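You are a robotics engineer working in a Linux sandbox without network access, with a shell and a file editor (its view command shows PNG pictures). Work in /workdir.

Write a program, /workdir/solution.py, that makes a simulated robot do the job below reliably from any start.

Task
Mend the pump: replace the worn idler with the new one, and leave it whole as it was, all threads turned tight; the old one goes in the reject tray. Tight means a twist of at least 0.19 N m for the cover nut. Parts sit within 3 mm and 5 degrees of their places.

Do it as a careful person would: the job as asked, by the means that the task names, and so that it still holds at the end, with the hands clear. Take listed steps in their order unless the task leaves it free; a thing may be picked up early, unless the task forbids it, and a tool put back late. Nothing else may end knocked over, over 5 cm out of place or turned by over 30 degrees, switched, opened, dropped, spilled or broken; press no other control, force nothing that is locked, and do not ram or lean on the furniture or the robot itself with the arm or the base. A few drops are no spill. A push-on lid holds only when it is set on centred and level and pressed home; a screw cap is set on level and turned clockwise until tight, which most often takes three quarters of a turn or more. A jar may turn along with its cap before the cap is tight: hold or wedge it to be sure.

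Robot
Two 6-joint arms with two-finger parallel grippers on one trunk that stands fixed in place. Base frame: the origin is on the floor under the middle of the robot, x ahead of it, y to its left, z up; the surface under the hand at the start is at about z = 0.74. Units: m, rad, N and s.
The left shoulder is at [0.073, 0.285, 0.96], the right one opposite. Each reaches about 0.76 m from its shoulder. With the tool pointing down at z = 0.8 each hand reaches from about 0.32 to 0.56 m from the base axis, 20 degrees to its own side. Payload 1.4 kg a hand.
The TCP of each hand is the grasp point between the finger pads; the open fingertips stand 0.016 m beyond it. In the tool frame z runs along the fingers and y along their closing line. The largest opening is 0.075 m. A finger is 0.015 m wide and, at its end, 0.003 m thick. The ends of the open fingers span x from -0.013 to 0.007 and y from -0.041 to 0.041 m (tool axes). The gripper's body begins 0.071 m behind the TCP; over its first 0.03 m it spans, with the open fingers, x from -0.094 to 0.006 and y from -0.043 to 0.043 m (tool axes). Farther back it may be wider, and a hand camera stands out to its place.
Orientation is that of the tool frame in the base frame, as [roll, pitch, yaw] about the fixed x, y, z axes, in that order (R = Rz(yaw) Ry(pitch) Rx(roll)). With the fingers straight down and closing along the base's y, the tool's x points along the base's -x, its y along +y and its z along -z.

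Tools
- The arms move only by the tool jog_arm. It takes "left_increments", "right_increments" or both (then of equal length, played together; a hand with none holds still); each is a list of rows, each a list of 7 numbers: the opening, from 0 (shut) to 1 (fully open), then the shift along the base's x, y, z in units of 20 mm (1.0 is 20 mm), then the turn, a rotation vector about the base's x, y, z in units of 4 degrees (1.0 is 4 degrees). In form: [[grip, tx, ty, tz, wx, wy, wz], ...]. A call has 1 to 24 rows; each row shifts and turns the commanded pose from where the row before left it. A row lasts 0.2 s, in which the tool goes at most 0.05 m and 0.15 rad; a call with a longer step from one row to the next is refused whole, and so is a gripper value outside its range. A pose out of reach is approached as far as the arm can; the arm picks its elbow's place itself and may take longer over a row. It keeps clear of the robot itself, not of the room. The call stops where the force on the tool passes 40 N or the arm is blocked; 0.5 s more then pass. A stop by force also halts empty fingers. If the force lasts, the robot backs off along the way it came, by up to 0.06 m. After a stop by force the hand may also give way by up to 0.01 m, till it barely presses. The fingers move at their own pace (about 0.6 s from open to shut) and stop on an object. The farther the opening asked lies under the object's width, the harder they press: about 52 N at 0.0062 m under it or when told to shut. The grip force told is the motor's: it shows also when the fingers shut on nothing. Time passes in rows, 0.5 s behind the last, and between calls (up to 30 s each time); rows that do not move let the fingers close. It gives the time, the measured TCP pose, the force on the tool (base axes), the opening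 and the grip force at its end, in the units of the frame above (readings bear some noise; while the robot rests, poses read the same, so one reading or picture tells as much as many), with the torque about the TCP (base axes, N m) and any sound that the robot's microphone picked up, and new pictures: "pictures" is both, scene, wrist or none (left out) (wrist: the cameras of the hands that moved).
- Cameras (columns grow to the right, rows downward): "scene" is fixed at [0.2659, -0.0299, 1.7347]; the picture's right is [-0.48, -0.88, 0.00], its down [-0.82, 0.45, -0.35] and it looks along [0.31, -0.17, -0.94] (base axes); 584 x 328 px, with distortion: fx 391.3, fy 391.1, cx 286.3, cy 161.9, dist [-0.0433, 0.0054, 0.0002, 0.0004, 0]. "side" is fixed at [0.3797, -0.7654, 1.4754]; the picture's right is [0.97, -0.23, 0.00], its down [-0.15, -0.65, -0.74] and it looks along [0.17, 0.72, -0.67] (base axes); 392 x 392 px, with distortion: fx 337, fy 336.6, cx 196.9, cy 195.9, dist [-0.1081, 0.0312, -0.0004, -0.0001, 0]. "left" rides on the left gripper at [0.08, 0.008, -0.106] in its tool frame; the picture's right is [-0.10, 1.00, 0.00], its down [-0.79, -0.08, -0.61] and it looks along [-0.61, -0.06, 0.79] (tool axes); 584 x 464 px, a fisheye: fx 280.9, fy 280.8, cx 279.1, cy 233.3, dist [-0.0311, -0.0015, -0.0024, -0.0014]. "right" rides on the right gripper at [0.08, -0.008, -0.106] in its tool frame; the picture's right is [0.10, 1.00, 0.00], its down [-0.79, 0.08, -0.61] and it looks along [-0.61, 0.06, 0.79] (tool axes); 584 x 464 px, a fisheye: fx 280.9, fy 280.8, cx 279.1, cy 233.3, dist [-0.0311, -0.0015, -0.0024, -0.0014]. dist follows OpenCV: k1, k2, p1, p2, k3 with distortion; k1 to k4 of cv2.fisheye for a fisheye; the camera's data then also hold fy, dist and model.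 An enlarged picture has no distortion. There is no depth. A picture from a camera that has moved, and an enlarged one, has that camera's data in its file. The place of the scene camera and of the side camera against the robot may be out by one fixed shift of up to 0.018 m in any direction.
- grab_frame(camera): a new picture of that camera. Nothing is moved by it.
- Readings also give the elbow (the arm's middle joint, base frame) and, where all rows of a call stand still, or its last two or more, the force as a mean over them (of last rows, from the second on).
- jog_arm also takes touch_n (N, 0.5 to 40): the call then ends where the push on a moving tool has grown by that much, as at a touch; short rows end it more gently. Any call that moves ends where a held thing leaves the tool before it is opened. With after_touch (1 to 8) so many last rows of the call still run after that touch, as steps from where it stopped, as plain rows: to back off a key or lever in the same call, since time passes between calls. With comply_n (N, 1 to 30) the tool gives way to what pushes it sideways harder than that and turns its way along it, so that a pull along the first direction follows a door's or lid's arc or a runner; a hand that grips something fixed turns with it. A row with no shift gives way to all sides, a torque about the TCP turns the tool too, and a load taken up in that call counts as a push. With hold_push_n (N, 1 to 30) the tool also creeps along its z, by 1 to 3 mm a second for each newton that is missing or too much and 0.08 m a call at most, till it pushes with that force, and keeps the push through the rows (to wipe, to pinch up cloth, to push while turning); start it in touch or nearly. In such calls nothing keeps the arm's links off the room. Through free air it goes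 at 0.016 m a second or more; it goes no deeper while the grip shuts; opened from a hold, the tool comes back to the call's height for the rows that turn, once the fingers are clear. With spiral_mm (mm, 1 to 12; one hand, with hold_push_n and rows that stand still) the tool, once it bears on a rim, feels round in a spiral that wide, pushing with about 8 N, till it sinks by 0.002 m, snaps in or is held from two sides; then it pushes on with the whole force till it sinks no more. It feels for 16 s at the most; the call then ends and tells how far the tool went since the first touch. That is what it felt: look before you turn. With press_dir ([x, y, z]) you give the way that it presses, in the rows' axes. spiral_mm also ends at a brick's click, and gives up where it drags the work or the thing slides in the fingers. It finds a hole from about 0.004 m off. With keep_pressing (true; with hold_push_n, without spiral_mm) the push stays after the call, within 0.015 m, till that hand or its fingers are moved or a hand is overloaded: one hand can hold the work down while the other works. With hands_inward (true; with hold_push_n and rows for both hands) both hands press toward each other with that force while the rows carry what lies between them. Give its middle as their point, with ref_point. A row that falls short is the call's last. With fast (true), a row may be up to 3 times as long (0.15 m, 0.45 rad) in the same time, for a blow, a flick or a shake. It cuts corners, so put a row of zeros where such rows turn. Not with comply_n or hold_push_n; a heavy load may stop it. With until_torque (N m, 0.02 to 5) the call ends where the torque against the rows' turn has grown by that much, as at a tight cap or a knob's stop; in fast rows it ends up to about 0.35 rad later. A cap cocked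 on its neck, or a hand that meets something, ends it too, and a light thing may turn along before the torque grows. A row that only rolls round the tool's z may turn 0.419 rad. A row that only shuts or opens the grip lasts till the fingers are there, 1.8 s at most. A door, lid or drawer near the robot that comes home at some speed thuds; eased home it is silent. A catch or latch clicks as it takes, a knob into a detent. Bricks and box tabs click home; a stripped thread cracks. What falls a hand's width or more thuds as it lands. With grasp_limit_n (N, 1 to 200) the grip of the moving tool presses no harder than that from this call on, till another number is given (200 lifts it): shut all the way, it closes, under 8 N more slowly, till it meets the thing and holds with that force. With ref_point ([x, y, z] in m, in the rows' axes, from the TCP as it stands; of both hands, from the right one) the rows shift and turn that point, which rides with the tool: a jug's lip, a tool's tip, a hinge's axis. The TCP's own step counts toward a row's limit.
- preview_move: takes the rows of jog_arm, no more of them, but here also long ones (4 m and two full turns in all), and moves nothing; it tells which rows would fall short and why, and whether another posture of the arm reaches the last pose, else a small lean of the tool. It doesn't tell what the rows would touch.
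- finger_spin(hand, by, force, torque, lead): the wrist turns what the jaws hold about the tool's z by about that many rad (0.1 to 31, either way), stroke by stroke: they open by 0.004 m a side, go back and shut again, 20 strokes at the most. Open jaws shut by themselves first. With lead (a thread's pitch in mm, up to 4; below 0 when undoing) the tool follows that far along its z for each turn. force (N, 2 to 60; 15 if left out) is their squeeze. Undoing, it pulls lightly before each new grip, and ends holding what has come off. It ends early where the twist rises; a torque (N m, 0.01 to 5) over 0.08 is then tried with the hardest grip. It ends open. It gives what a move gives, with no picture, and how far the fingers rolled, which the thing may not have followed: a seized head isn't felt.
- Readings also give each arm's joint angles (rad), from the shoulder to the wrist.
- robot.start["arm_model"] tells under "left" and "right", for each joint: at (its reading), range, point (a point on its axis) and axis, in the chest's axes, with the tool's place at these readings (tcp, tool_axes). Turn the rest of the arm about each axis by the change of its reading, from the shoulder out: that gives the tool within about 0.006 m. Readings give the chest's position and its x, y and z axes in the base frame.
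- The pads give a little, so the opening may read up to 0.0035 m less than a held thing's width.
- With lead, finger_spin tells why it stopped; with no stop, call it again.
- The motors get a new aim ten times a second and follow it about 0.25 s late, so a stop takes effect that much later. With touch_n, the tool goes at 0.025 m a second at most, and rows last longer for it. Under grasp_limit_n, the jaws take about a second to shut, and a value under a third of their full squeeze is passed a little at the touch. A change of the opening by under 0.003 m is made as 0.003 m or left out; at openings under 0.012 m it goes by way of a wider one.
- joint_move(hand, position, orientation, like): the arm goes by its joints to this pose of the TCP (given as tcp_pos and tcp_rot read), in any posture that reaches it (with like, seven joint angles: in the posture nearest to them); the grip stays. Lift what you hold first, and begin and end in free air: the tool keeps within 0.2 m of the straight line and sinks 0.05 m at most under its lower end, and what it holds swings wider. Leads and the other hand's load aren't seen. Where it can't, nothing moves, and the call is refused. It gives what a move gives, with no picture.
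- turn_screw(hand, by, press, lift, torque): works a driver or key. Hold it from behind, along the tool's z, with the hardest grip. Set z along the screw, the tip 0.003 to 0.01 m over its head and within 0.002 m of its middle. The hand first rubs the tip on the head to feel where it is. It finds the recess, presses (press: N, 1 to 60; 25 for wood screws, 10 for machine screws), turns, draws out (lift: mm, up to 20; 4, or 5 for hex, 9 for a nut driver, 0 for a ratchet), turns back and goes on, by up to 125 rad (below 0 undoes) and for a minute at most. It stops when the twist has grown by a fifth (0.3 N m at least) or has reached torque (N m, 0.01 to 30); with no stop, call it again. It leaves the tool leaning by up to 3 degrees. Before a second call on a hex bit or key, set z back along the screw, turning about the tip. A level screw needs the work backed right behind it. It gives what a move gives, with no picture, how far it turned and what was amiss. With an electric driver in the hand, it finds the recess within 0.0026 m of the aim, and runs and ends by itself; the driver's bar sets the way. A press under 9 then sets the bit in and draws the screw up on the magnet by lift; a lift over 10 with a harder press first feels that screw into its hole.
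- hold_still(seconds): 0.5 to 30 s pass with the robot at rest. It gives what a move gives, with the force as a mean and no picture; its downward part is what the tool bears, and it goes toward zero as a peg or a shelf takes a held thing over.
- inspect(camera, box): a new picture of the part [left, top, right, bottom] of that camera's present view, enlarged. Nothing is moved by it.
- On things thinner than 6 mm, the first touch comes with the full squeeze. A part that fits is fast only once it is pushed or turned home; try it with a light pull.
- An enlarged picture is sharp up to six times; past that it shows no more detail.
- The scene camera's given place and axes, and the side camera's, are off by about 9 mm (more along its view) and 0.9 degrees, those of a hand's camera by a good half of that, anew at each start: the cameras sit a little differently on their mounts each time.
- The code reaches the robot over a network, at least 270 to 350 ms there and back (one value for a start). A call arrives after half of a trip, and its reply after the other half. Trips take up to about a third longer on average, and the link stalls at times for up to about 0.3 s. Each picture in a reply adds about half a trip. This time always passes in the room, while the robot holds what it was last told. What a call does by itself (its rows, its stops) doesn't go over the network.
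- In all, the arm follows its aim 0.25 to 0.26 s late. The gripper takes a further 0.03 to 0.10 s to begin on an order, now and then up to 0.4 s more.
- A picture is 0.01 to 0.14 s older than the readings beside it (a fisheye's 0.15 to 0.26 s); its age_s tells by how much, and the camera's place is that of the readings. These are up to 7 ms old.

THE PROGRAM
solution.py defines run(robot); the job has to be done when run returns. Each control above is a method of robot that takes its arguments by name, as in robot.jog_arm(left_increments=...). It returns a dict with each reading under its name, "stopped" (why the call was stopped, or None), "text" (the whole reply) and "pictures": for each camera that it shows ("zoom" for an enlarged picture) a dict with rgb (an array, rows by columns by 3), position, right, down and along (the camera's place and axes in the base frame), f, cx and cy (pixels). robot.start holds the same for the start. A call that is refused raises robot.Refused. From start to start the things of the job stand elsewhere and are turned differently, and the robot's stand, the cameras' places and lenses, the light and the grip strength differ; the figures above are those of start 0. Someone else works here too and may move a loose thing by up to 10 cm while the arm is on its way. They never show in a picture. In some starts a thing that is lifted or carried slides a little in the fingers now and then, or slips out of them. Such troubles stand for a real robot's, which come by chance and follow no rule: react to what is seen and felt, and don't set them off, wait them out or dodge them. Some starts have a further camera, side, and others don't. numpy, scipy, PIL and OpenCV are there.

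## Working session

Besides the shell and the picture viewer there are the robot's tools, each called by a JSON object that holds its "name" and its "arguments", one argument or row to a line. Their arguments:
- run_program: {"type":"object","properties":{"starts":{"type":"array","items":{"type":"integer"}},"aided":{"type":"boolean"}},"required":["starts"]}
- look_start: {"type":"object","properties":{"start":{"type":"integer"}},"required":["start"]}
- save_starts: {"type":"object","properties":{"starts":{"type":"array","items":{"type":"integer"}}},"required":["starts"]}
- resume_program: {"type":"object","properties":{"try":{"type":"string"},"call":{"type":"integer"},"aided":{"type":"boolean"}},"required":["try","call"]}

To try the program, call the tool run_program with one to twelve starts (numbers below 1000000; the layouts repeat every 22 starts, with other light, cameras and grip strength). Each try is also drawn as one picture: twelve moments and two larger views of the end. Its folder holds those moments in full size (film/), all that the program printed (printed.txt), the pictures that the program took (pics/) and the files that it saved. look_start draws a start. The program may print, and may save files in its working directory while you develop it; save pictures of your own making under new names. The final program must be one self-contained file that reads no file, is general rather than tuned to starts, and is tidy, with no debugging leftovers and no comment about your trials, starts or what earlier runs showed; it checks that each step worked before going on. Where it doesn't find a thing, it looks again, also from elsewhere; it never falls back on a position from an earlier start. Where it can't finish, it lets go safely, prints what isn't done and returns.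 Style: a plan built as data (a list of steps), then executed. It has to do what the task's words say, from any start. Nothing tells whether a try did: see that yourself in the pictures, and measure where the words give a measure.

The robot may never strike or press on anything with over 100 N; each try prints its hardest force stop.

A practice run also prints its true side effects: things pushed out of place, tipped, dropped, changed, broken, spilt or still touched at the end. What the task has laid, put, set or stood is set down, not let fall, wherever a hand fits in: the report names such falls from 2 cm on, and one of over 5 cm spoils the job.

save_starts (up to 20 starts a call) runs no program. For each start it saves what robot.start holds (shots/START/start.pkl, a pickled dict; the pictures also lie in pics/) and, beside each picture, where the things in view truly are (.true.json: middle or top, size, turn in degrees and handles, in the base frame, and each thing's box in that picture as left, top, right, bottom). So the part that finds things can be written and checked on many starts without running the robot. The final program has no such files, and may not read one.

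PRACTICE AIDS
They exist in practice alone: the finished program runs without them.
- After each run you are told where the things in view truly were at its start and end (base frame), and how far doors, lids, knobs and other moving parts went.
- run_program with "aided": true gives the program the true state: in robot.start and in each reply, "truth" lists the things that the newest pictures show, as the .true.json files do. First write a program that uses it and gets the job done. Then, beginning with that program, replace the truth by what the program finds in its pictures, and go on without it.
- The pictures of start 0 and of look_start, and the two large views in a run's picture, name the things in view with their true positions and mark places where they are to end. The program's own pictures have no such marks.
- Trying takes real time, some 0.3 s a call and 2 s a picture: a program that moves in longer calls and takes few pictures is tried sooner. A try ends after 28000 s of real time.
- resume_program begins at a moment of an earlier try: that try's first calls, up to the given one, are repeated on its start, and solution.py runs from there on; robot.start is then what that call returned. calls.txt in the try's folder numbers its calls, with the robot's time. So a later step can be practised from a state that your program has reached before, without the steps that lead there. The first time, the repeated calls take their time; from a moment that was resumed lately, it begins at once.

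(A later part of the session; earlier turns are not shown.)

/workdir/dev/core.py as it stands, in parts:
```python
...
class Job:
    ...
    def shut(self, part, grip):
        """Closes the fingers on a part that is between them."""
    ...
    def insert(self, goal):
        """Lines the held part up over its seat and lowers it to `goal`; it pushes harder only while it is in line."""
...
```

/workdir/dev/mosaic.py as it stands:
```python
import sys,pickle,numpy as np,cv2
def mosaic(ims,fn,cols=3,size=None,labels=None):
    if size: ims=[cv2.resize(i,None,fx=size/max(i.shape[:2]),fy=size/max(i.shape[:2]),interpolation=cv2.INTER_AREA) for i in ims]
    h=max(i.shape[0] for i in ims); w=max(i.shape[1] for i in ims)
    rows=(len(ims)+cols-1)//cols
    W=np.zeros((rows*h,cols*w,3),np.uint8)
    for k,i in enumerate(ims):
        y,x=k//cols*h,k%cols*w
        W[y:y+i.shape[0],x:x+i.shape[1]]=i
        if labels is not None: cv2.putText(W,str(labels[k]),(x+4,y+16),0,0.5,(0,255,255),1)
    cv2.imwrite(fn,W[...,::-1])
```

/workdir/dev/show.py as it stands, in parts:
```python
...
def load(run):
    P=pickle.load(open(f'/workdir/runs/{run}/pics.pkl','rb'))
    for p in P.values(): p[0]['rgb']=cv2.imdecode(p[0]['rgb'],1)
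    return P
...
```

{"name": "run_program", "arguments": {
  "starts": [200,201]
}}

```text
start 200: the program ran to its end; ended at 1547 s after 758 calls; force stops 0; side effects: none; picture: runs/034_start200/film.png
truly, at the start (base frame, m): idler middle [0.385, -0.055, 0.76], turned -116.0 degrees; pump cover middle [0.47, -0.1, 0.792], turned -90.0 degrees; pump pulley middle [0.47, -0.082, 0.83], turned -90.0 degrees; cover nut middle [0.47, -0.042, 0.806], turned -90.0 degrees; cover nut middle [0.47, -0.158, 0.806], turned -90.0 degrees; worn idler middle [0.471, -0.119, 0.784], turned 75.0 degrees; pump scrap top [0.495, 0.17, 0.744], turned -87.0 degrees; reject tray middle [0.495, 0.17, 0.754], turned -87.0 degrees; safety goggles middle [0.625, -0.36, 0.777], turned -102.0 degrees
truly, at the end (base frame, m): driving gear middle [0.47, -0.082, 0.801], turned -91.0 degrees; idler middle [0.47, -0.118, 0.784], turned 134.0 degrees; pump cover middle [0.47, -0.1, 0.792], turned -90.0 degrees; pump pulley middle [0.47, -0.082, 0.83], turned -93.0 degrees; cover nut middle [0.47, -0.042, 0.806], turned -25.0 degrees; cover nut middle [0.47, -0.158, 0.806], turned 64.0 degrees; worn idler middle [0.496, 0.165, 0.764], turned 45.0 degrees; pump scrap top [0.495, 0.17, 0.744], turned -87.0 degrees; safety goggles middle [0.625, -0.36, 0.777], turned -102.0 degrees; reject tray middle [0.495, 0.17, 0.754], turned -87.0 degrees
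The pump is mended.

start 201: the program ran to its end; ended at 1639 s after 874 calls; force stops 0; side effects: none; picture: runs/034_start201/film.png
truly, at the start (base frame, m): idler middle [0.439, -0.271, 0.76], turned 76.0 degrees; pump cover middle [0.52, -0.25, 0.792], turned -90.0 degrees; pump pulley middle [0.52, -0.232, 0.83], turned -90.0 degrees; cover nut middle [0.52, -0.192, 0.806], turned -90.0 degrees; cover nut middle [0.52, -0.308, 0.806], turned -90.0 degrees; worn idler middle [0.521, -0.269, 0.784], turned 75.0 degrees; pump scrap top [0.545, 0.02, 0.744], turned -87.0 degrees; reject tray middle [0.545, 0.02, 0.754], turned -87.0 degrees; safety goggles middle [0.675, -0.51, 0.777], turned -102.0 degrees
truly, at the end (base frame, m): driving gear middle [0.52, -0.232, 0.801], turned -90.0 degrees; idler middle [0.52, -0.268, 0.784], turned -16.0 degrees; pump cover middle [0.52, -0.25, 0.792], turned -90.0 degrees; pump pulley middle [0.52, -0.232, 0.83], turned -91.0 degrees; cover nut middle [0.52, -0.192, 0.806], turned -101.0 degrees; cover nut middle [0.52, -0.308, 0.806], turned 53.0 degrees; worn idler middle [0.543, 0.011, 0.764], turned 179.0 degrees; pump scrap top [0.545, 0.02, 0.744], turned -87.0 degrees; reject tray middle [0.545, 0.02, 0.754], turned -87.0 degrees; safety goggles middle [0.675, -0.51, 0.777], turned -102.0 degrees; rubber mallet middle [0.705, 0.08, 0.769], turned -86.0 degrees
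Setback: the pulley left the fingers.
The pump is mended.
```

View /workdir/runs/034_start201/film.png

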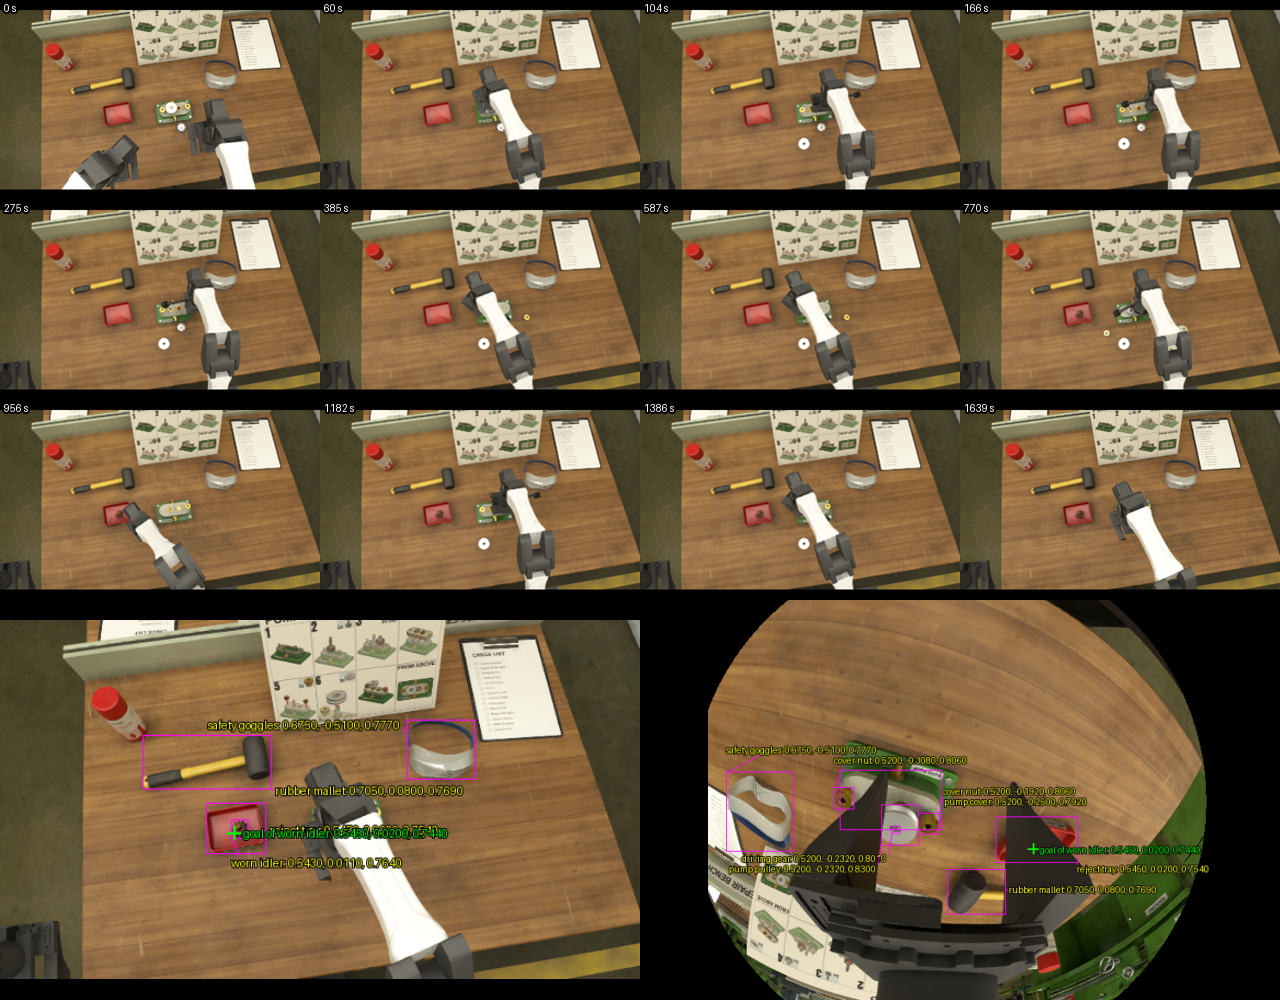

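```bash
cd /workdir && cp solution.py solution_clean_034.py && cat dev/pr.sh dev/show.py dev/ed.py; ls runs/033_start42 runs/034_start201
```

```text
#!/bin/bash
# pr.sh RUN from to : print steps compactly
sed -n "/===== $2 /,/===== ${3:-99} /p" /workdir/runs/$1/log.txt | sed -e 's/(right hand): the force on the tool changed by as much as was asked.*/TOUCH/' -e 's/stops so far: [0-9]*, the hardest at [0-9]* N//' -e 's/  */ /2g' | cut -c1-${W:-200} | grep -v '^ *> regrip\|^    ~\|^  File\|^ *\^'
"""show.py RUN cols size [-raw] ids..  (no ids: list)"""
import sys,pickle
sys.path.insert(0,'/workdir/dev')
from mosaic import *
from core import *
SH={'housing':BASE,'driving gear':DRIVE,'tray':TRAY,'pulley':PULLEY,'first nut':NUT,'second nut':NUT,'cover':COVER,'worn idler':IDLER,'new idler':IDLER}
def load(run):
    P=pickle.load(open(f'/workdir/runs/{run}/pics.pkl','rb'))
    for p in P.values(): p[0]['rgb']=cv2.imdecode(p[0]['rgb'],1)
    return P
def overlay(p,s):
    v=View(p);im=v.rgb.copy()
    if s is None: return im
    C=inv(s['tool']@s['mount'])
    B=[(SH[n],C@pl) for n,(pl,_) in s['parts'].items() if pl is not None]
    H=[(Hand(s['width']),inv(s['mount']))]+([(SH[s['held']],inv(s['mount'])@s['in_hand'])] if s['held'] else [])
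    for bs,os,col in((B,H,(0,255,255)),(H,B,(255,0,255))):
        if bs:
            pts,_=in_sight(v,bs,os)
            for x,y in v.pixels(pts): im[int(round(y)),int(round(x))]=col
    return im
if __name__=='__main__':
    P=load(sys.argv[1]);a=sys.argv[4:];raw='-raw' in a;ids=[int(x) for x in a if x!='-raw']
    if not ids: print(list(P))
    else: mosaic([P[i][0]['rgb'] if raw else overlay(*P[i]) for i in ids],'/workdir/dev/m1.png',int(sys.argv[2]),int(sys.argv[3]),ids)
class Ed:
    def __init__(s,f): s.f='/workdir/src/'+f; s.s=open(s.f).read()
    def __enter__(s): return s
    def __call__(s,a,b):
        assert s.s.count(a)==1,(s.s.count(a),a); s.s=s.s.replace(a,b)
    def method(s,name,text):
        import re
        m=re.search(r'^(    @staticmethod\n)?    def '+name+r'\(.*?(?=^    def |^    @|^    # ----|^\S|\Z)',s.s,re.S|re.M); assert m,name
        tail=m.group(0)[len(m.group(0).rstrip('\n')):]
        s.s=s.s[:m.start()]+(text.strip('\n')+tail if text else '')+s.s[m.end():]
    def __exit__(s,t,*a):
        if t is None: open(s.f,'w').write(s.s)
runs/033_start42:
calls.txt
film
film.png
log.pkl
log.txt
pics
pics.pkl
printed.txt
solution.py
state_1.pkl
state_146.pkl
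state_23.pkl
state_368.pkl
state_383.pkl
state_426.pkl
state_444.pkl
state_46.pkl
state_5.pkl

runs/034_start201:
calls.txt
film
film.png
pics
printed.txt
solution.py
```

```bash
cd /workdir && for s in 38 44; do echo "######## $s"; grep -n "NOTE dropped" runs/033_start$s/log.txt | cut -c1-200; n=$(grep -n "ASTRAY" runs/033_start$s/log.txt | head -1 | cut -d: -f1); done; n=$(grep -n "ASTRAY cover" runs/033_start38/log.txt | head -1 | cut -d: -f1); sed -n "$n,+32p" runs/033_start38/log.txt | sed 's/  */ /2g' | cut -c1-190;  n=$(grep -n "ASTRAY pulley" runs/033_start44/log.txt | head -1 | cut -d: -f1); sed -n "$n,+42p" runs/033_start44/log.txt | sed 's/  */ /2g' | cut -c1-190
```

```text
######## 38
310:  NOTE dropped cover [173.68 -20.37 113.64] r[ -0.52  -0.51 -64.75] tilt1
######## 44
32:  NOTE dropped pulley [ -25.67 -147.1    14.89] r[-0.11 -0.14 15.03] tilt0
ASTRAY cover state 329
> find(cover) #329 t658.8
  > overlook([167.11 -58.01 199.79] yaw-100.6 lean3.0) #329 t658.8
    see #332 0.89/784 jump [-2.72 0.18 0.7 ] r[ 0.29 -0.08 0.34] tool [164.29 -55.59 201.91] yaw-100.2 lean2.2
  = overlook([167.11 -58.01 199.79] yaw-100.6 lean3.0) -> .
  examine #334 cover True 0.52/187 0.52/190 guess [195.43 48.86 0. ] -> [194.48 48.44 6.19] r[ 0. 0. -49.45] tilt0
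FOUND 334 [194.48 48.44 6.19] r[ 0. 0. -49.45] tilt0 base [ 509.38 -391.76 753.82]
TRUTH [('cover nut', [0.337, -0.294, 0.75], 0), ('cover nut', [0.338, -0.219, 0.75], 0)]
= any_grip(cover) -> grip w58 o75 [ 4.02 0. 20.43] yaw-0.0 lean10.0
> take(cover, grip w58 o75 [ 4.02 0. 20.43] yaw-0.0 lean10.0) #334 t662.7
  any_way_up #337 [194.48 48.44 16.44] 0.00/0 like 0.00 
  examine #337 cover True 0.44/160 0.53/191 guess [194.48 48.44 6.19] -> [192.82 51.26 8.12] r[ 0. 0. -49.44] tilt0
  > steer(cover, ., 0.0030) #337 t670.9
    any_way_up #339 [192.82 51.26 18.37] 0.00/0 like 0.00 
    examine #339 cover True 0.52/188 0.52/187 guess [192.82 51.26 8.12] -> [192.96 51.06 8.64] r[ 0. 0. -49.53] tilt0
  > steer(cover, ., 0.0012) #339 t678.1
    any_way_up #341 [192.96 51.06 18.89] 0.00/0 like 0.00 
    examine #341 cover False 0.47/172 0.47/172 guess [192.96 51.06 8.64] -> 
Setback: the cover is not where it was.
ASTRAY cover state 341
> find(cover) #341 t685.3
  > overlook([170.9 -58.84 201.87] yaw-101.3 lean2.6) #341 t685.3
    see #344 0.88/781 jump [-0.03 -0.24 -0.57] r[-0.09 0.14 0.09] tool [170.01 -59.37 202.94] yaw-99.9 lean2.9
  = overlook([170.9 -58.84 201.87] yaw-101.3 lean2.6) -> .
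  examine #346 cover True 0.51/185 0.52/187 guess [195.43 48.86 0. ] -> [194.38 48.25 6.65] r[ 0. 0. -49.56] tilt0
FOUND 346 [194.38 48.25 6.65] r[ 0. 0. -49.56] tilt0 base [ 509.47 -391.53 755.06]
TRUTH [('cover nut', [0.337, -0.294, 0.75], 0), ('cover nut', [0.338, -0.219, 0.75], 0)]
= any_grip(cover) -> grip w58 o75 [ 4.02 0. 20.43] yaw0.0 lean10.0
> take(cover, grip w58 o75 [ 4.02 0. 20.43] yaw0.0 lean10.0) #346 t694.2
  any_way_up #349 [194.38 48.25 16.9 ] 0.00/0 like 0.00 
  examine #349 cover True 0.45/162 0.52/187 guess [194.38 48.25 6.65] -> [190.71 51.72 7.48] r[ 0. 0. -49.22] tilt0
  > steer(cover, ., 0.0030) #349 t702.4
    any_way_up #351 [190.71 51.72 17.73] 0.00/0 like 0.00 
ASTRAY pulley state 39
> find(pulley) #39 t77.0
  > overlook([-53.22 -91.39 200.88] yaw-63.7 lean3.1) #39 t77.0
    see #42 0.89/903 jump [-0.56 0.01 0.07] r[0.57 0.17 0.09] tool [-50.93 -92.1 203.64] yaw-62.8 lean2.9
  = overlook([-53.22 -91.39 200.88] yaw-63.7 lean3.1) -> .
  examine #44 pulley True 0.80/298 0.83/309 guess [ -7.2 -172.8 0. ] -> [ -7.29 -172.85 -1.3 ] r[ 0. 0. 15.7] tilt0
FOUND 44 [ -7.29 -172.85 -1.3 ] r[ 0. 0. 15.7] tilt0 base [ 290.97 -192.47 746.3 ]
TRUTH [('pump pulley', [0.297, -0.193, 0.748], 0), ('pump pulley', [0.297, -0.193, 0.748], 0)]
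= any_grip(pulley) -> grip w51 o71 [ 0.99 -3.9 17.93] yaw-75.7 lean10.0
> take(pulley, grip w51 o71 [ 0.99 -3.9 17.93] yaw-75.7 lean10.0) #44 t81.4
  any_way_up #47 [ -7.29 -172.85 6.45] 0.00/0 like 0.00 
  examine #47 pulley False 0.03/8 0.08/26 guess [ -7.29 -172.85 -1.3 ] -> 
Setback: the pulley is not where it was.
ASTRAY pulley state 47
> find(pulley) #47 t90.2
  > overlook([-47.29 -88.15 200.78] yaw-64.9 lean2.6) #47 t90.2
    see #50 0.93/933 jump [0.94 0.02 0.1 ] r[-0.04 0.07 -0.24] tool [-44.16 -92.41 203.45] yaw-63.9 lean3.3
  = overlook([-47.29 -88.15 200.78] yaw-64.9 lean2.6) -> .
  examine #52 pulley True 0.78/273 0.77/269 guess [ -81.6 -204. 0. ] -> [ -81.09 -203.32 0.84] r[ 0. 0. 15.99] tilt0
FOUND 52 [ -81.09 -203.32 0.84] r[ 0. 0. 15.99] tilt0 base [ 260. -118.09 748.95]
TRUTH [('pump pulley', [0.267, -0.119, 0.748], 0), ('pump pulley', [0.267, -0.119, 0.748], 0)]
= any_grip(pulley) -> None
> nudge(pulley) #52 t97.8
  examine #55 pulley True 0.74/257 0.74/259 guess [ -81.09 -203.32 0.84] -> [ -83.93 -202.77 0.97] r[ 0. 0. 17.49] tilt0
  > steer(pulley, ., 0.0030) #55 t109.0
    examine #57 pulley True 0.74/253 0.75/255 guess [ -83.93 -202.77 0.97] -> [ -82.96 -202.16 1.17] r[ 0. 0. 15.68] tilt0
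    examine #59 pulley True 0.77/258 0.78/260 guess [ -82.96 -202.16 1.17] -> [ -82.91 -202.15 1.24] r[ 0. 0. 16.78] tilt0
  > steer(pulley, ., 0.0012) #59 t117.2
    examine #61 pulley True 0.77/246 0.77/246 guess [ -82.91 -202.15 1.24] -> [ -82.93 -202.12 1.12] r[ 0. 0. 17.15] tilt0
    examine #63 pulley True 0.78/251 0.78/251 guess [ -82.93 -202.12 1.12] -> [ -83.03 -202.31 1.24] r[ 0. 0. 16.16] tilt0
    examine #65 pulley True 0.77/245 0.77/245 guess [ -83.03 -202.31 1.24] -> [ -82.92 -202.24 1.31] r[ 0. 0. 16.33] tilt0
  #67 {'touch_n': 10} t136.0 F[3.1, 1.5, 1.0] M[-0.02, -0.02, 0.01] w0.0 g40.1 
Setback: the pulley had to be pushed clear.
ASTRAY pulley state 68
> find(pulley) #68 t137.8
  > overlook([-143.91 -155.4 200.19] yaw-45.5 lean2.6) #68 t137.8
    see #71 0.87/992 jump [ 1.31 -0.03 -0.15] r[-0.07 -0.09 -0. ] tool [-142.34 -160.54 202.93] yaw-45.2 lean3.3
  = overlook([-143.91 -155.4 200.19] yaw-45.5 lean2.6) -> .
  examine #73 pulley True 0.74/282 0.73/280 guess [ -67.2 -235.2 0. ] -> [ -67.68 -235.12 -1.65] r[ 0. 0. 26.18] tilt0
FOUND 73 [ -67.68 -235.12 -1.65] r[ 0. 0. 26.18] tilt0 base [ 227.95 -130.03 747.77]
TRUTH [('pump pulley', [0.236, -0.132, 0.748], 0), ('pump pulley', [0.236, -0.132, 0.748], 0)]
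= any_grip(pulley) -> None
> nudge(pulley) #73 t142.8
```

```bash
cd /workdir && for f in runs/0{17,31,33}_start*/log.txt; do grep -H -m2 -B1 -A14 "is not where it was" $f | grep -E "examine.*False|FOUND" | sed 's/  */ /g; s/runs.//; s/.log.txt//' | cut -c1-170 | head -3; done; grep -h "errors" runs/033_start*/log.txt | awk 'NR%3==0' | sed 's/  */ /g' | cut -c1-200; python3 - <<'E'
import pickle
s=pickle.load(open('/workdir/shots/0/start.pkl','rb'))
m=s['arm_model']['right']
for k,v in m.items(): print(k,v)
E
```

```text
031_start30- examine #449 first nut False 0.01/2 0.01/1 guess [154.27 3.88 0.53] -> 
031_start30-FOUND 454 [238.21 19.69 3.11] r[ 0. 0. 76.08] tilt0 base [ 482.12 -433.73 754.68]
031_start32- examine #391 new idler False 0.28/48 guess [-73.13 -16.18 31.61] -> 
031_start32-FOUND 396 [ 94.32 124.35 2.27] r[ 0. 0. -17.94] tilt0 base [ 592.79 -304.79 761.87]
033_start31- examine #506 second nut False 0.00/0 0.00/0 guess [-114.65 -131.91 2.35] -> 
033_start31-FOUND 511 [ -50.4 -126.29 0.99] r[0. 0. 1.15] tilt0 base [390.43 -99.85 753.45]
033_start38- examine #341 cover False 0.47/172 0.47/172 guess [192.96 51.06 8.64] -> 
033_start38-FOUND 346 [194.38 48.25 6.65] r[ 0. 0. -49.56] tilt0 base [ 509.47 -391.53 755.06]
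033_start38- examine #355 cover False 0.48/176 0.49/177 guess [193.27 50.7 7.6 ] -> 
033_start39- examine #432 new idler False 0.22/8 guess [-22.65 -71.75 4.99] -> 
033_start39- examine #437 new idler False 0.23/42 0.20/36 guess [-64.8 -48. 0. ] -> 
033_start39- examine #438 new idler False 0.18/32 0.20/36 guess [171.6 340.8 0. ] -> 
033_start40- examine #369 worn idler False 0.00/0 guess [ -34.24 -289.63 48.04] -> 
033_start40- examine #374 worn idler False 0.34/61 0.30/54 guess [-82.8 315.6 0. ] -> 
033_start40- examine #375 worn idler False 0.17/25 0.18/26 guess [-316.8 46.8 0. ] -> 
033_start41- examine #529 first nut False 0.02/4 0.00/0 guess [151.11 4.55 0.99] -> 
033_start41-FOUND 534 [116.07 -43.21 1.14] r[ 0. 0. 76.27] tilt0 base [ 427.29 -314.83 750.72]
033_start43- examine #407 new idler False 0.80/155 guess [ 9.91 -81.58 64.49] -> 
033_start43- examine #412 new idler False 0.08/10 0.05/6 guess [ 64.8 247.2 0. ] -> 
033_start43- examine #413 new idler False 0.21/36 0.22/40 guess [ 27.6 157.2 0. ] -> 
033_start44- examine #47 pulley False 0.03/8 0.08/26 guess [ -7.29 -172.85 -1.3 ] -> 
033_start44-FOUND 52 [ -81.09 -203.32 0.84] r[ 0. 0. 15.99] tilt0 base [ 260. -118.09 748.95]
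033_start44- examine #76 pulley False 0.81/58 0.79/57 guess [ -67.68 -235.12 -1.65] -> 
033_start45- examine #432 worn idler False 0.00/0 guess [ 20.72 -292.67 44.35] -> 
033_start45- examine #437 worn idler False 0.14/23 0.25/40 guess [-308.4 -26.4 0. ] -> 
033_start45- examine #438 worn idler False 0.34/60 0.30/54 guess [168. -99.6 0. ] -> 
errors [-0.01 0.06 0.31 -0.4 -1.68 -1.32] [-1. 11.72 -2.71 19.1 ] pump [ 519.5 -195.18 737.29] r[ 0. 0. -89.44] tilt0 mount [ 4.74 -3.32 -17.95] r[-0.07 0.11 0.04]
errors [ 0. -0.07 0.23 0.16 -0.01 1.21] [ -0.45 -2.81 -1.4 -23.98] pump [ 518.47 -149.49 738.6 ] r[ 0. 0. -89.95] tilt0 mount [ 2.23 7.55 -3.07] r[-0.47 -0.02 0.33]
errors [ 0.01 -0.03 0.41 1.31 0.47 2.98] [ -9.47 -11.28 -2.36 -54.4 ] pump [ 513.53 -199.61 737.64] r[ -0. -0. -90.26] tilt0 mount [-2.1 -2.92 6.75] r[ 0.12 -0.11 -0.05]
errors [ 0. -0.13 0.43 2.14 0.59 -0.62] [-15.27 -7.76 -0.5 7.6 ] pump [ 509.03 -151.12 739.5 ] r[ 0. 0. -89.66] tilt0 mount [0.57 4.55 2.59] r[ 0.02 -0.09 -0.08]
errors [-0.01 -0.55 0.61 1.37 -1.44 -0.58] [-12.39 5.09 0.86 4.59] pump [ 461.71 -196.26 740.86] r[ 0. 0. -89.57] tilt0 mount [ 5.12 4.19 -7.24] r[ 0.13 -0.1 -0.07]
errors [ 0. -0.07 0.23 -2.44 0.69 1.57] [ 17.09 -0.12 -3.19 -26.72] pump [ 479.73 -201.1 736.81] r[ -0. -0. -90.31] tilt0 mount [ 9.8 -0.42 -4.46] r[ 0.18 0.08 -0.1 ]
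errors [-0.01 -0.1 0.34 -2.92 -1.16 -3.07] [15.74 14.78 -3.04 53.59] pump [ 480.31 -148.62 736.96] r[ 0. 0. -89.66] tilt0 mount [ 1.14 0.99 -0.26] r[-0.23 0.02 0.16]
errors [-0. -0.42 0.58 -0.6 -0.58 -0.19] [ 1.15 3.01 -0.87 0.34] pump [ 469.94 -198.41 739.13] r[ 0. 0. -89.88] tilt0 mount [-5.08 1.33 0.79] r[ 0.04 0.06 -0.03]
errors [-0. 0.23 0.06 -0.73 -0.06 -1.58] [ 2.96 4.95 -3.59 28.54] pump [ 522.7 -150.45 736.41] r[ 0. 0. -89.95] tilt0 mount [8.78 1.36 1.66] r[ 0.05 -0.13 -0.04]
errors [-0. -0.14 0.42 -1.31 -0.88 2.37] [ 3.68 5.97 -2.75 -41.46] pump [ 473.68 -246.3 737.25] r[ 0. 0. -89.89] tilt0 mount [-2.51 -0.81 -1.36] r[-0.04 0.12 0.05]
errors [ 0. -0.01 -0.01 -0.02 0.62 0.01] [ 1.19 -3.76 -1.08 0.29] pump [ 476.84 -106.58 738.92] r[ -0. -0. -93.64] tilt0 mount [ 2.9 -3.14 6.61] r[ 0.25 0.16 -0.18]
at [0.22026, 0.14888, 0.0, 1.60884, 1.37881, 1.56277, 0.21188]
range [[-2.58309, 3.01942], [-1.53589, 2.05949], [0.0, 0.0], [0.03491, 3.05433], [-1.53589, 1.53589], [0.03491, 3.10669], [-2.05949, 2.05949]]
point [[0.06, -0.3, -0.0409], [0.0795, -0.2956, 0.0], [0.0795, -0.2956, 0.0], [0.1177, -0.287, 0.2611], [0.3635, -0.232, 0.2745], [0.4024, -0.2233, 0.2007], [0.364, -0.2316, 0.1652]]
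axis [[0.0, 0.0, 1.0], [-0.2186, 0.9758, 0.0], [0.0, 0.0, 0.0], [-0.2186, 0.9758, 0.0], [-0.2186, 0.9758, 0.0], [-0.9758, -0.2186, -0.005], [0.0031, 0.0089, -1.0]]
slides [False, False, False, False, False, False, False]
tcp [0.3204, -0.2308, 0.0341]
tool_axes [[-1.0, -0.0085, -0.0032], [-0.0085, 0.9999, 0.0089], [0.0031, 0.0089, -1.0]]
```

```bash
cd /workdir && python3 dev/show.py 033_start38 3 420 334 337 341 && cp dev/m1.png dev/m2.png && ls runs/033_start44/film | tail -3; grep -h "keeps clear\|robot itself\|own body\|itself" runs/*/log.txt runs/*/printed.txt | cut -c1-400 | head -5
```

```text
09_290s.png
10_368s.png
11_426s.png
```

View /workdir/dev/m2.png

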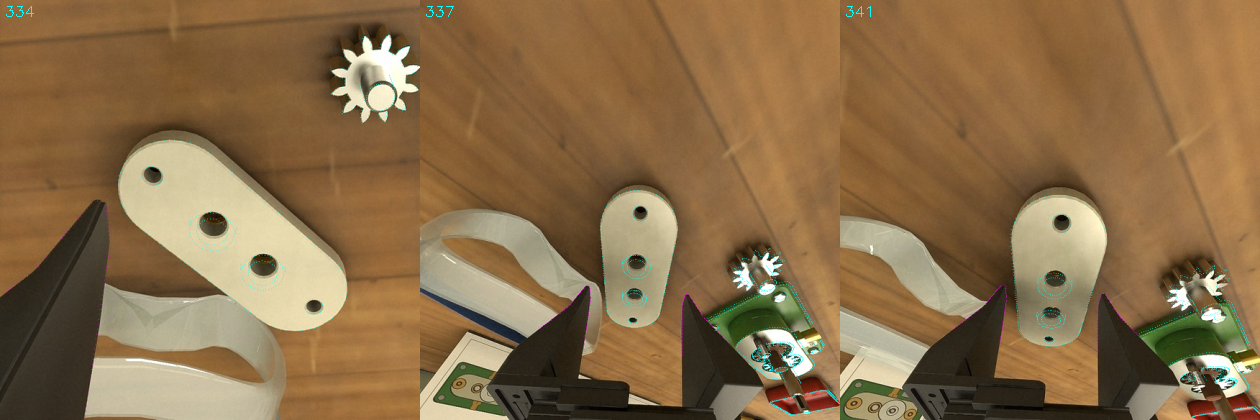

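```bash
cd /workdir && cat > dev/k9.py <<'E'
import pickle,glob,numpy as np,re,sys
np.set_printoptions(precision=3,suppress=True)
for f in sorted(glob.glob('runs/0[1-9]*_start*/log.pkl')):
    run=f.split('/')[1]
    if int(run[:3])<int(sys.argv[1]): continue
    try: txt=open(f.replace('log.pkl','log.txt')).read()
    except: continue
    L=pickle.load(open(f,'rb'))
    prev=None;shut=None
    for n,name,k,r in L:
        if name!='jog_arm' or 'right_increments' not in k: continue
        if 'grasp_limit_n' in k: shut=r
        if prev is not None and k['right_increments'][0][0]==0 and prev[1]['right_increments'][-1][0]==0 and prev[0]['right_gripper_width']-r['right_gripper_width']>0.005 and shut:
            print(run,n,'w',prev[0]['right_gripper_width'],'since shut %.1f'%(r['time_s']-shut['time_s']),'from',np.array(shut['right_tcp_pos']),'moved',np.array(r['right_tcp_pos'])-shut['right_tcp_pos'],(r['stopped'] or '')[:30])
        prev=(r,k)
E
python3 dev/k9.py 10; grep -n -i "left the\|left\b" runs/034_start201/calls.txt | head; head -3 runs/034_start201/calls.txt
```

```text
017_start1 295 w 0.0246 since shut 12.3 from [ 0.467 -0.043  0.825] moved [-0.099  0.023  0.018] stopped in row 17 (right hand)
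017_start12 126 w 0.0244 since shut 14.9 from [ 0.518 -0.255  0.826] moved [-0.115 -0.054 -0.047] stopped in row 21 (right hand)
017_start13 42 w 0.0507 since shut 4.8 from [ 0.517 -0.127  0.846] moved [-0.06  -0.007  0.028] stopped in row 6 (right hand):
017_start4 316 w 0.0572 since shut 10.0 from [ 0.474 -0.11   0.799] moved [-0.16   0.123 -0.022] stopped in row 21 (right hand)
024_start1 311 w 0.0244 since shut 5.0 from [ 0.424 -0.025  0.769] moved [-0.     0.001  0.062] stopped in row 3 (right hand):
026_start1 354 w 0.0246 since shut 6.6 from [0.355 0.008 0.762] moved [ 0.    -0.006  0.091] stopped in row 1 (right hand):
030_start11 660 w 0.0246 since shut 5.2 from [0.352 0.015 0.759] moved [-0.     0.001  0.089] stopped in row 4 (right hand):
031_start31 354 w 0.0573 since shut 2.5 from [ 0.521 -0.15   0.799] moved [ 0.001 -0.001  0.025] stopped in row 9 (right hand):
031_start33 136 w 0.0246 since shut 13.8 from [ 0.469 -0.255  0.823] moved [-0.104 -0.051  0.016] stopped in row 14 (right hand)
031_start34 146 w 0.0246 since shut 15.2 from [ 0.518 -0.255  0.826] moved [-0.115 -0.058 -0.032] stopped in row 19 (right hand)
031_start36 144 w 0.0247 since shut 12.8 from [ 0.519 -0.204  0.828] moved [-0.017 -0.045  0.012] stopped in row 5 (right hand):
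1 3.5 s jog_arm
2 5.5 s jog_arm
3 5.8 s inspect
```

```bash
cd /workdir && cat > dev/k10.py <<'E'
"""list pictures whose truth has a named thing well inside; crop them"""
import sys,pickle; sys.path.insert(0,'/workdir/dev')
from show import *
def crops(run,name,first,last=9999):
    P=load(run); L=pickle.load(open(f'/workdir/runs/{run}/log.pkl','rb')); out=[]
    for n,nm,k,r in L:
        if nm=='inspect' and first<=n<=last:
            for t in r.get('truth',[]):
                if t['name']==name: out.append((n,t,P[n]))
    return out
if __name__=='__main__':
    c=crops('033_start39','idler',419); print(c[0][1]); print([x[0] for x in c])
    for run,name,f in('033_start40','worn idler',327),('033_start43','idler',394),('033_start42','worn idler',444),('033_start45','worn idler',389): print(run,[x[0] for x in crops(run,name,f)][:40])
E
python3 dev/k10.py; cat dev/mosaic.py; cat dev/h15.py
```

```text
{'name': 'idler', 'centre': [0.479, -0.235, 0.791], 'size': [0.042, 0.042, 0.04], 'yaw': -121.0, 'tilt': 97, 'foot_top_z': [0.761, 0.822]}
[422, 424, 425, 426, 427, 428, 429, 432, 435, 437, 438, 439, 440, 441, 442, 443, 444, 445, 446, 447, 448, 449, 450, 451, 452, 453, 454, 457, 459, 460, 461, 462, 463, 464, 468, 471, 473, 474, 475, 476, 477, 478, 479, 480, 481, 482, 483, 484, 485, 486, 487, 488, 489, 490, 491, 494, 497, 500, 502, 504, 506, 509, 512, 514, 516, 519, 522, 524, 526, 528, 531, 534, 536, 538, 540, 542, 545, 547, 549, 552, 554, 555, 556, 557, 560, 562, 565, 568, 570, 571, 572, 573, 574, 575, 576, 577, 578, 579, 580, 581, 584, 586, 587, 588, 589, 590, 591, 592, 593, 594, 598, 600, 601, 602, 603, 604, 605, 608]
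033_start40 [330, 332, 333, 334, 335, 336, 337, 338, 339, 340, 341, 342, 343, 344, 345, 346, 347, 348, 349, 350, 353, 355, 356, 357, 358, 359, 360, 361, 362, 363, 364, 365, 366, 369, 372, 374, 375, 376, 377, 378]
033_start43 [397, 399, 400, 401, 402, 405, 407, 410, 412, 413, 414, 415, 416, 417, 418, 419, 420, 421, 422, 423, 424, 425, 426, 427, 428, 429, 432, 434, 435, 436, 437, 440, 443, 445, 446, 447, 448, 451, 453, 455]
033_start42 [447, 449, 450, 451, 452, 453, 454, 455, 456, 457, 458, 459, 460, 461, 462, 463, 464, 465, 466, 469, 471, 472, 473, 474, 475, 476, 477, 478, 479, 480, 481, 482, 483, 484, 485, 486, 487, 488, 489, 493]
033_start45 [392, 394, 395, 396, 397, 398, 399, 400, 401, 402, 403, 404, 405, 406, 407, 408, 409, 410, 411, 412, 413, 416, 418, 419, 420, 421, 422, 423, 424, 425, 426, 427, 428, 429, 432, 435, 437, 438, 439, 440]
import sys,pickle,numpy as np,cv2
def mosaic(ims,fn,cols=3,size=None,labels=None):
    if size: ims=[cv2.resize(i,None,fx=size/max(i.shape[:2]),fy=size/max(i.shape[:2]),interpolation=cv2.INTER_AREA) for i in ims]
    h=max(i.shape[0] for i in ims); w=max(i.shape[1] for i in ims)
    rows=(len(ims)+cols-1)//cols
    W=np.zeros((rows*h,cols*w,3),np.uint8)
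    for k,i in enumerate(ims):
        y,x=k//cols*h,k%cols*w
        W[y:y+i.shape[0],x:x+i.shape[1]]=i
        if labels is not None: cv2.putText(W,str(labels[k]),(x+4,y+16),0,0.5,(0,255,255),1)
    cv2.imwrite(fn,W[...,::-1])
from h12 import *
class J(Job):
    def __init__(s): pass
    def bodies(s,*b): return s.B
    def in_the_way(s,*b): return s.O
class A: pass
def err(W,pl): return norm(apply(W,NUT.middle)-apply(pl,NUT.middle))*1e3, np.arccos(np.clip(W[:3,2]@pl[:3,2],-1,1))/DEG
part=Part('n',NUT)
for j,(run,n,v,C,B,others,middle,pl) in enumerate(cases()):
    if j%2!=int(sys.argv[1]): continue
    job=J(); job.arm=A(); job.arm.camera=C; job.B=B; job.O=others; t=time.process_time()
    m=job.any_way_up(v,part,middle,.014,(0,) if pl is not None else (0,.028,.056),0.3)
    e=err(C@m.frame,pl) if pl is not None and m.count else (99,99)
    print(run[:3],n,'nut ' if pl is not None else 'NONE', ('ok ' if e[0]<9 and e[1]<14 else 'BAD') if m.count else '---', f'{e[0]:.0f} {e[1]:.0f} s{m.support:.2f}/{m.count} like{likeness(v,NUT,others,m.frame) if m.count else 0:.2f}', (apply(C@m.frame,NUT.middle)*1000).round(), f'tilt{tilt_of(C@m.frame)/DEG:.0f} {time.process_time()-t:.0f}s')
```

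```bash
cd /workdir && cat > dev/k11.py <<'E'
from k10 import *
ims=[];lab=[]
for run,ids in('033_start39',(422,427)),('033_start40',(330,335)),('033_start43',(397,415)),('033_start42',(447,452)):
    P=load(run)
    for i in ids: ims.append(P[i][0]['rgb']); lab.append(run[-2:]+'/'+str(i))
mosaic(ims,'/workdir/dev/m1.png',4,400,lab)
E
cd dev && python3 k11.py; cd ..; for s in 39 40 43; do n=$(grep -n "ASTRAY .* idler" runs/033_start$s/log.txt | head -1 | cut -d: -f1); sed -n "$((n-3)),+18p" runs/033_start$s/log.txt | sed 's/  */ /2g' | cut -c1-150; done
```

```text
= choose_goal(.) -> [-138.92 -13.55 4.43] r[ 0. 0. 45.] tilt0
NOTE dropped worn idler [-139.12 -15.71 50.31] r[-0.48 0.07 44.63] tilt0
Setback: the worn idler left the fingers.
ASTRAY worn idler state 372
> find(worn idler) #372 t768.8
  > overlook([ -78.25 -117.83 203.76] yaw-59.4 lean3.0) #372 t768.8
    see #375 0.82/638 jump [ 3.37 -0. -0.34] r[ 0.27 -0.16 -0.06] tool [ -74.21 -119.36 205.56] yaw-59.5 lean2.9
  = overlook([ -78.25 -117.83 203.76] yaw-59.4 lean3.0) -> .
  examine #377 worn idler True 0.57/103 0.57/103 guess [-127.2 -34.8 0. ] -> [-125.01 -40.38 10.66] r[ 0. 0. 48.29] tilt0
FOUND 377 [-125.01 -40.38 10.66] r[ 0. 0. 48.29] tilt0 base [438.8 -74.24 766.47]
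TRUTH [('idler', [0.357, -0.205, 0.76], 0), ('worn idler', [0.434, -0.073, 0.764], 0)]
> fetch(worn idler, .) #377 t774.1
  = grip_for(worn idler, .) -> grip w13 o33 [-1.04 -3.89 38.43] yaw-105.0 lean10.0
  > take(worn idler, grip w13 o33 [-1.04 -3.89 38.43] yaw-105.0 lean10.0) #377 t774.1
    examine #380 worn idler True 0.66/114 0.68/117 guess [-125.01 -40.38 10.66] -> [-126.75 -37.3 7.72] r[ 0. 0. 48.6] tilt0
    > steer(worn idler, ., 0.0030) #380 t782.1
      examine #382 worn idler True 0.73/126 0.72/125 guess [-126.75 -37.3 7.72] -> [-125.61 -35.93 6.38] r[ 0. 0. 48.42] tilt0
    > steer(worn idler, ., 0.0012) #382 t786.3
      examine #384 worn idler True 0.72/117 0.71/115 guess [-125.61 -35.93 6.38] -> [-125.28 -36.02 6.3 ] r[ 0. 0. 48.28] tilt0
= choose_goal(.) -> [-270.45 24.63 5.03] r[ 5.29 8.62 -29.92] tilt10
NOTE dropped worn idler [-50.74 21.01 115.38] r[ 0.85 -1.4 3.52] tilt2
Setback: the worn idler left the fingers.
ASTRAY worn idler state 327
> find(worn idler) #327 t682.2
  > overlook([ 5.65 -102.21 205.32] yaw-65.4 lean3.1) #327 t682.2
    see #330 0.82/698 jump [-0.42 0.38 -1.04] r[ 0.12 0.37 -0.16] tool [ 4.73 -100.93 201.49] yaw-65.3 lean3.3
  = overlook([ 5.65 -102.21 205.32] yaw-65.4 lean3.1) -> .
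  examine #332 worn idler False 0.25/43 0.23/38 guess [-304.8 -24. 0. ] -> 
  examine #333 worn idler False 0.16/29 0.21/31 guess [ 226.8 -145.2 0. ] -> 
  examine #334 worn idler False 0.24/45 0.21/40 guess [ 109.2 -122.4 0. ] -> 
  > hunt(worn idler, .) #334 t686.6
    any_way_up #335 [-51.28 22.62 19.5 ] 0.00/0 like 0.00 
    any_way_up #336 [-51.28 -97.38 19.5 ] 0.00/0 like 0.00 
    any_way_up #337 [-171.28 22.62 19.5 ] 0.00/0 like 0.00 
    any_way_up #338 [68.72 22.62 19.5 ] 0.00/0 like 0.00 
    any_way_up #339 [-51.28 142.62 19.5 ] 0.00/0 like 0.00 
    any_way_up #340 [-171.28 -97.38 19.5 ] 0.00/0 like 0.00 
    any_way_up #341 [ 68.72 -97.38 19.5 ] 0.00/0 like 0.00 
> insert([18. 0. 24.] r[ 0. 0. -75.02] tilt0) #389 t757.0
  NOTE dropped new idler [15.57 -6.28 70.27] r[ -1.1 1.18 -74.14] tilt2
Setback: the new idler left the fingers.
ASTRAY new idler state 394
> find(new idler) #394 t767.3
  > overlook([ 20.84 -65.85 201.4 ] yaw-84.5 lean3.1) #394 t767.3
    see #397 0.85/788 jump [-0.24 0.46 0. ] r[0.1 0.35 0.09] tool [ 22.49 -66.52 201.7 ] yaw-85.3 lean2.8
  = overlook([ 20.84 -65.85 201.4 ] yaw-84.5 lean3.1) -> .
  examine #399 new idler False 0.26/46 0.25/43 guess [-67.2 321.6 0. ] -> 
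  examine #400 new idler False 0.23/31 0.16/30 guess [ 157.2 -144. 0. ] -> 
  examine #401 new idler False 0.24/43 0.29/52 guess [-182.4 346.8 0. ] -> 
  > hunt(new idler, .) #401 t772.4
    any_way_up #402 [15.68 -6.25 19.5 ] 0.69/123 like 0.47 [-11.61 -83.44 70.75] r[-68.87 18.51 25.77] tilt71
  = hunt(new idler, .) -> True
FOUND 402 [-11.61 -83.44 70.75] r[-63.77 -36.75 -52.24] tilt71 base [ 408.03 -233.22 816.53]
TRUTH [('idler', [0.631, -0.284, 0.756], 123), ('worn idler', [0.493, 0.018, 0.764], 0)]
> fetch(new idler, .) #402 t772.4
  > park(new idler) #402 t772.4
    = any_grip(new idler) -> grip w13 o33 [ 7.87 -4.51 32.24] r[-138.91 36.96 81.19] tilt119
```

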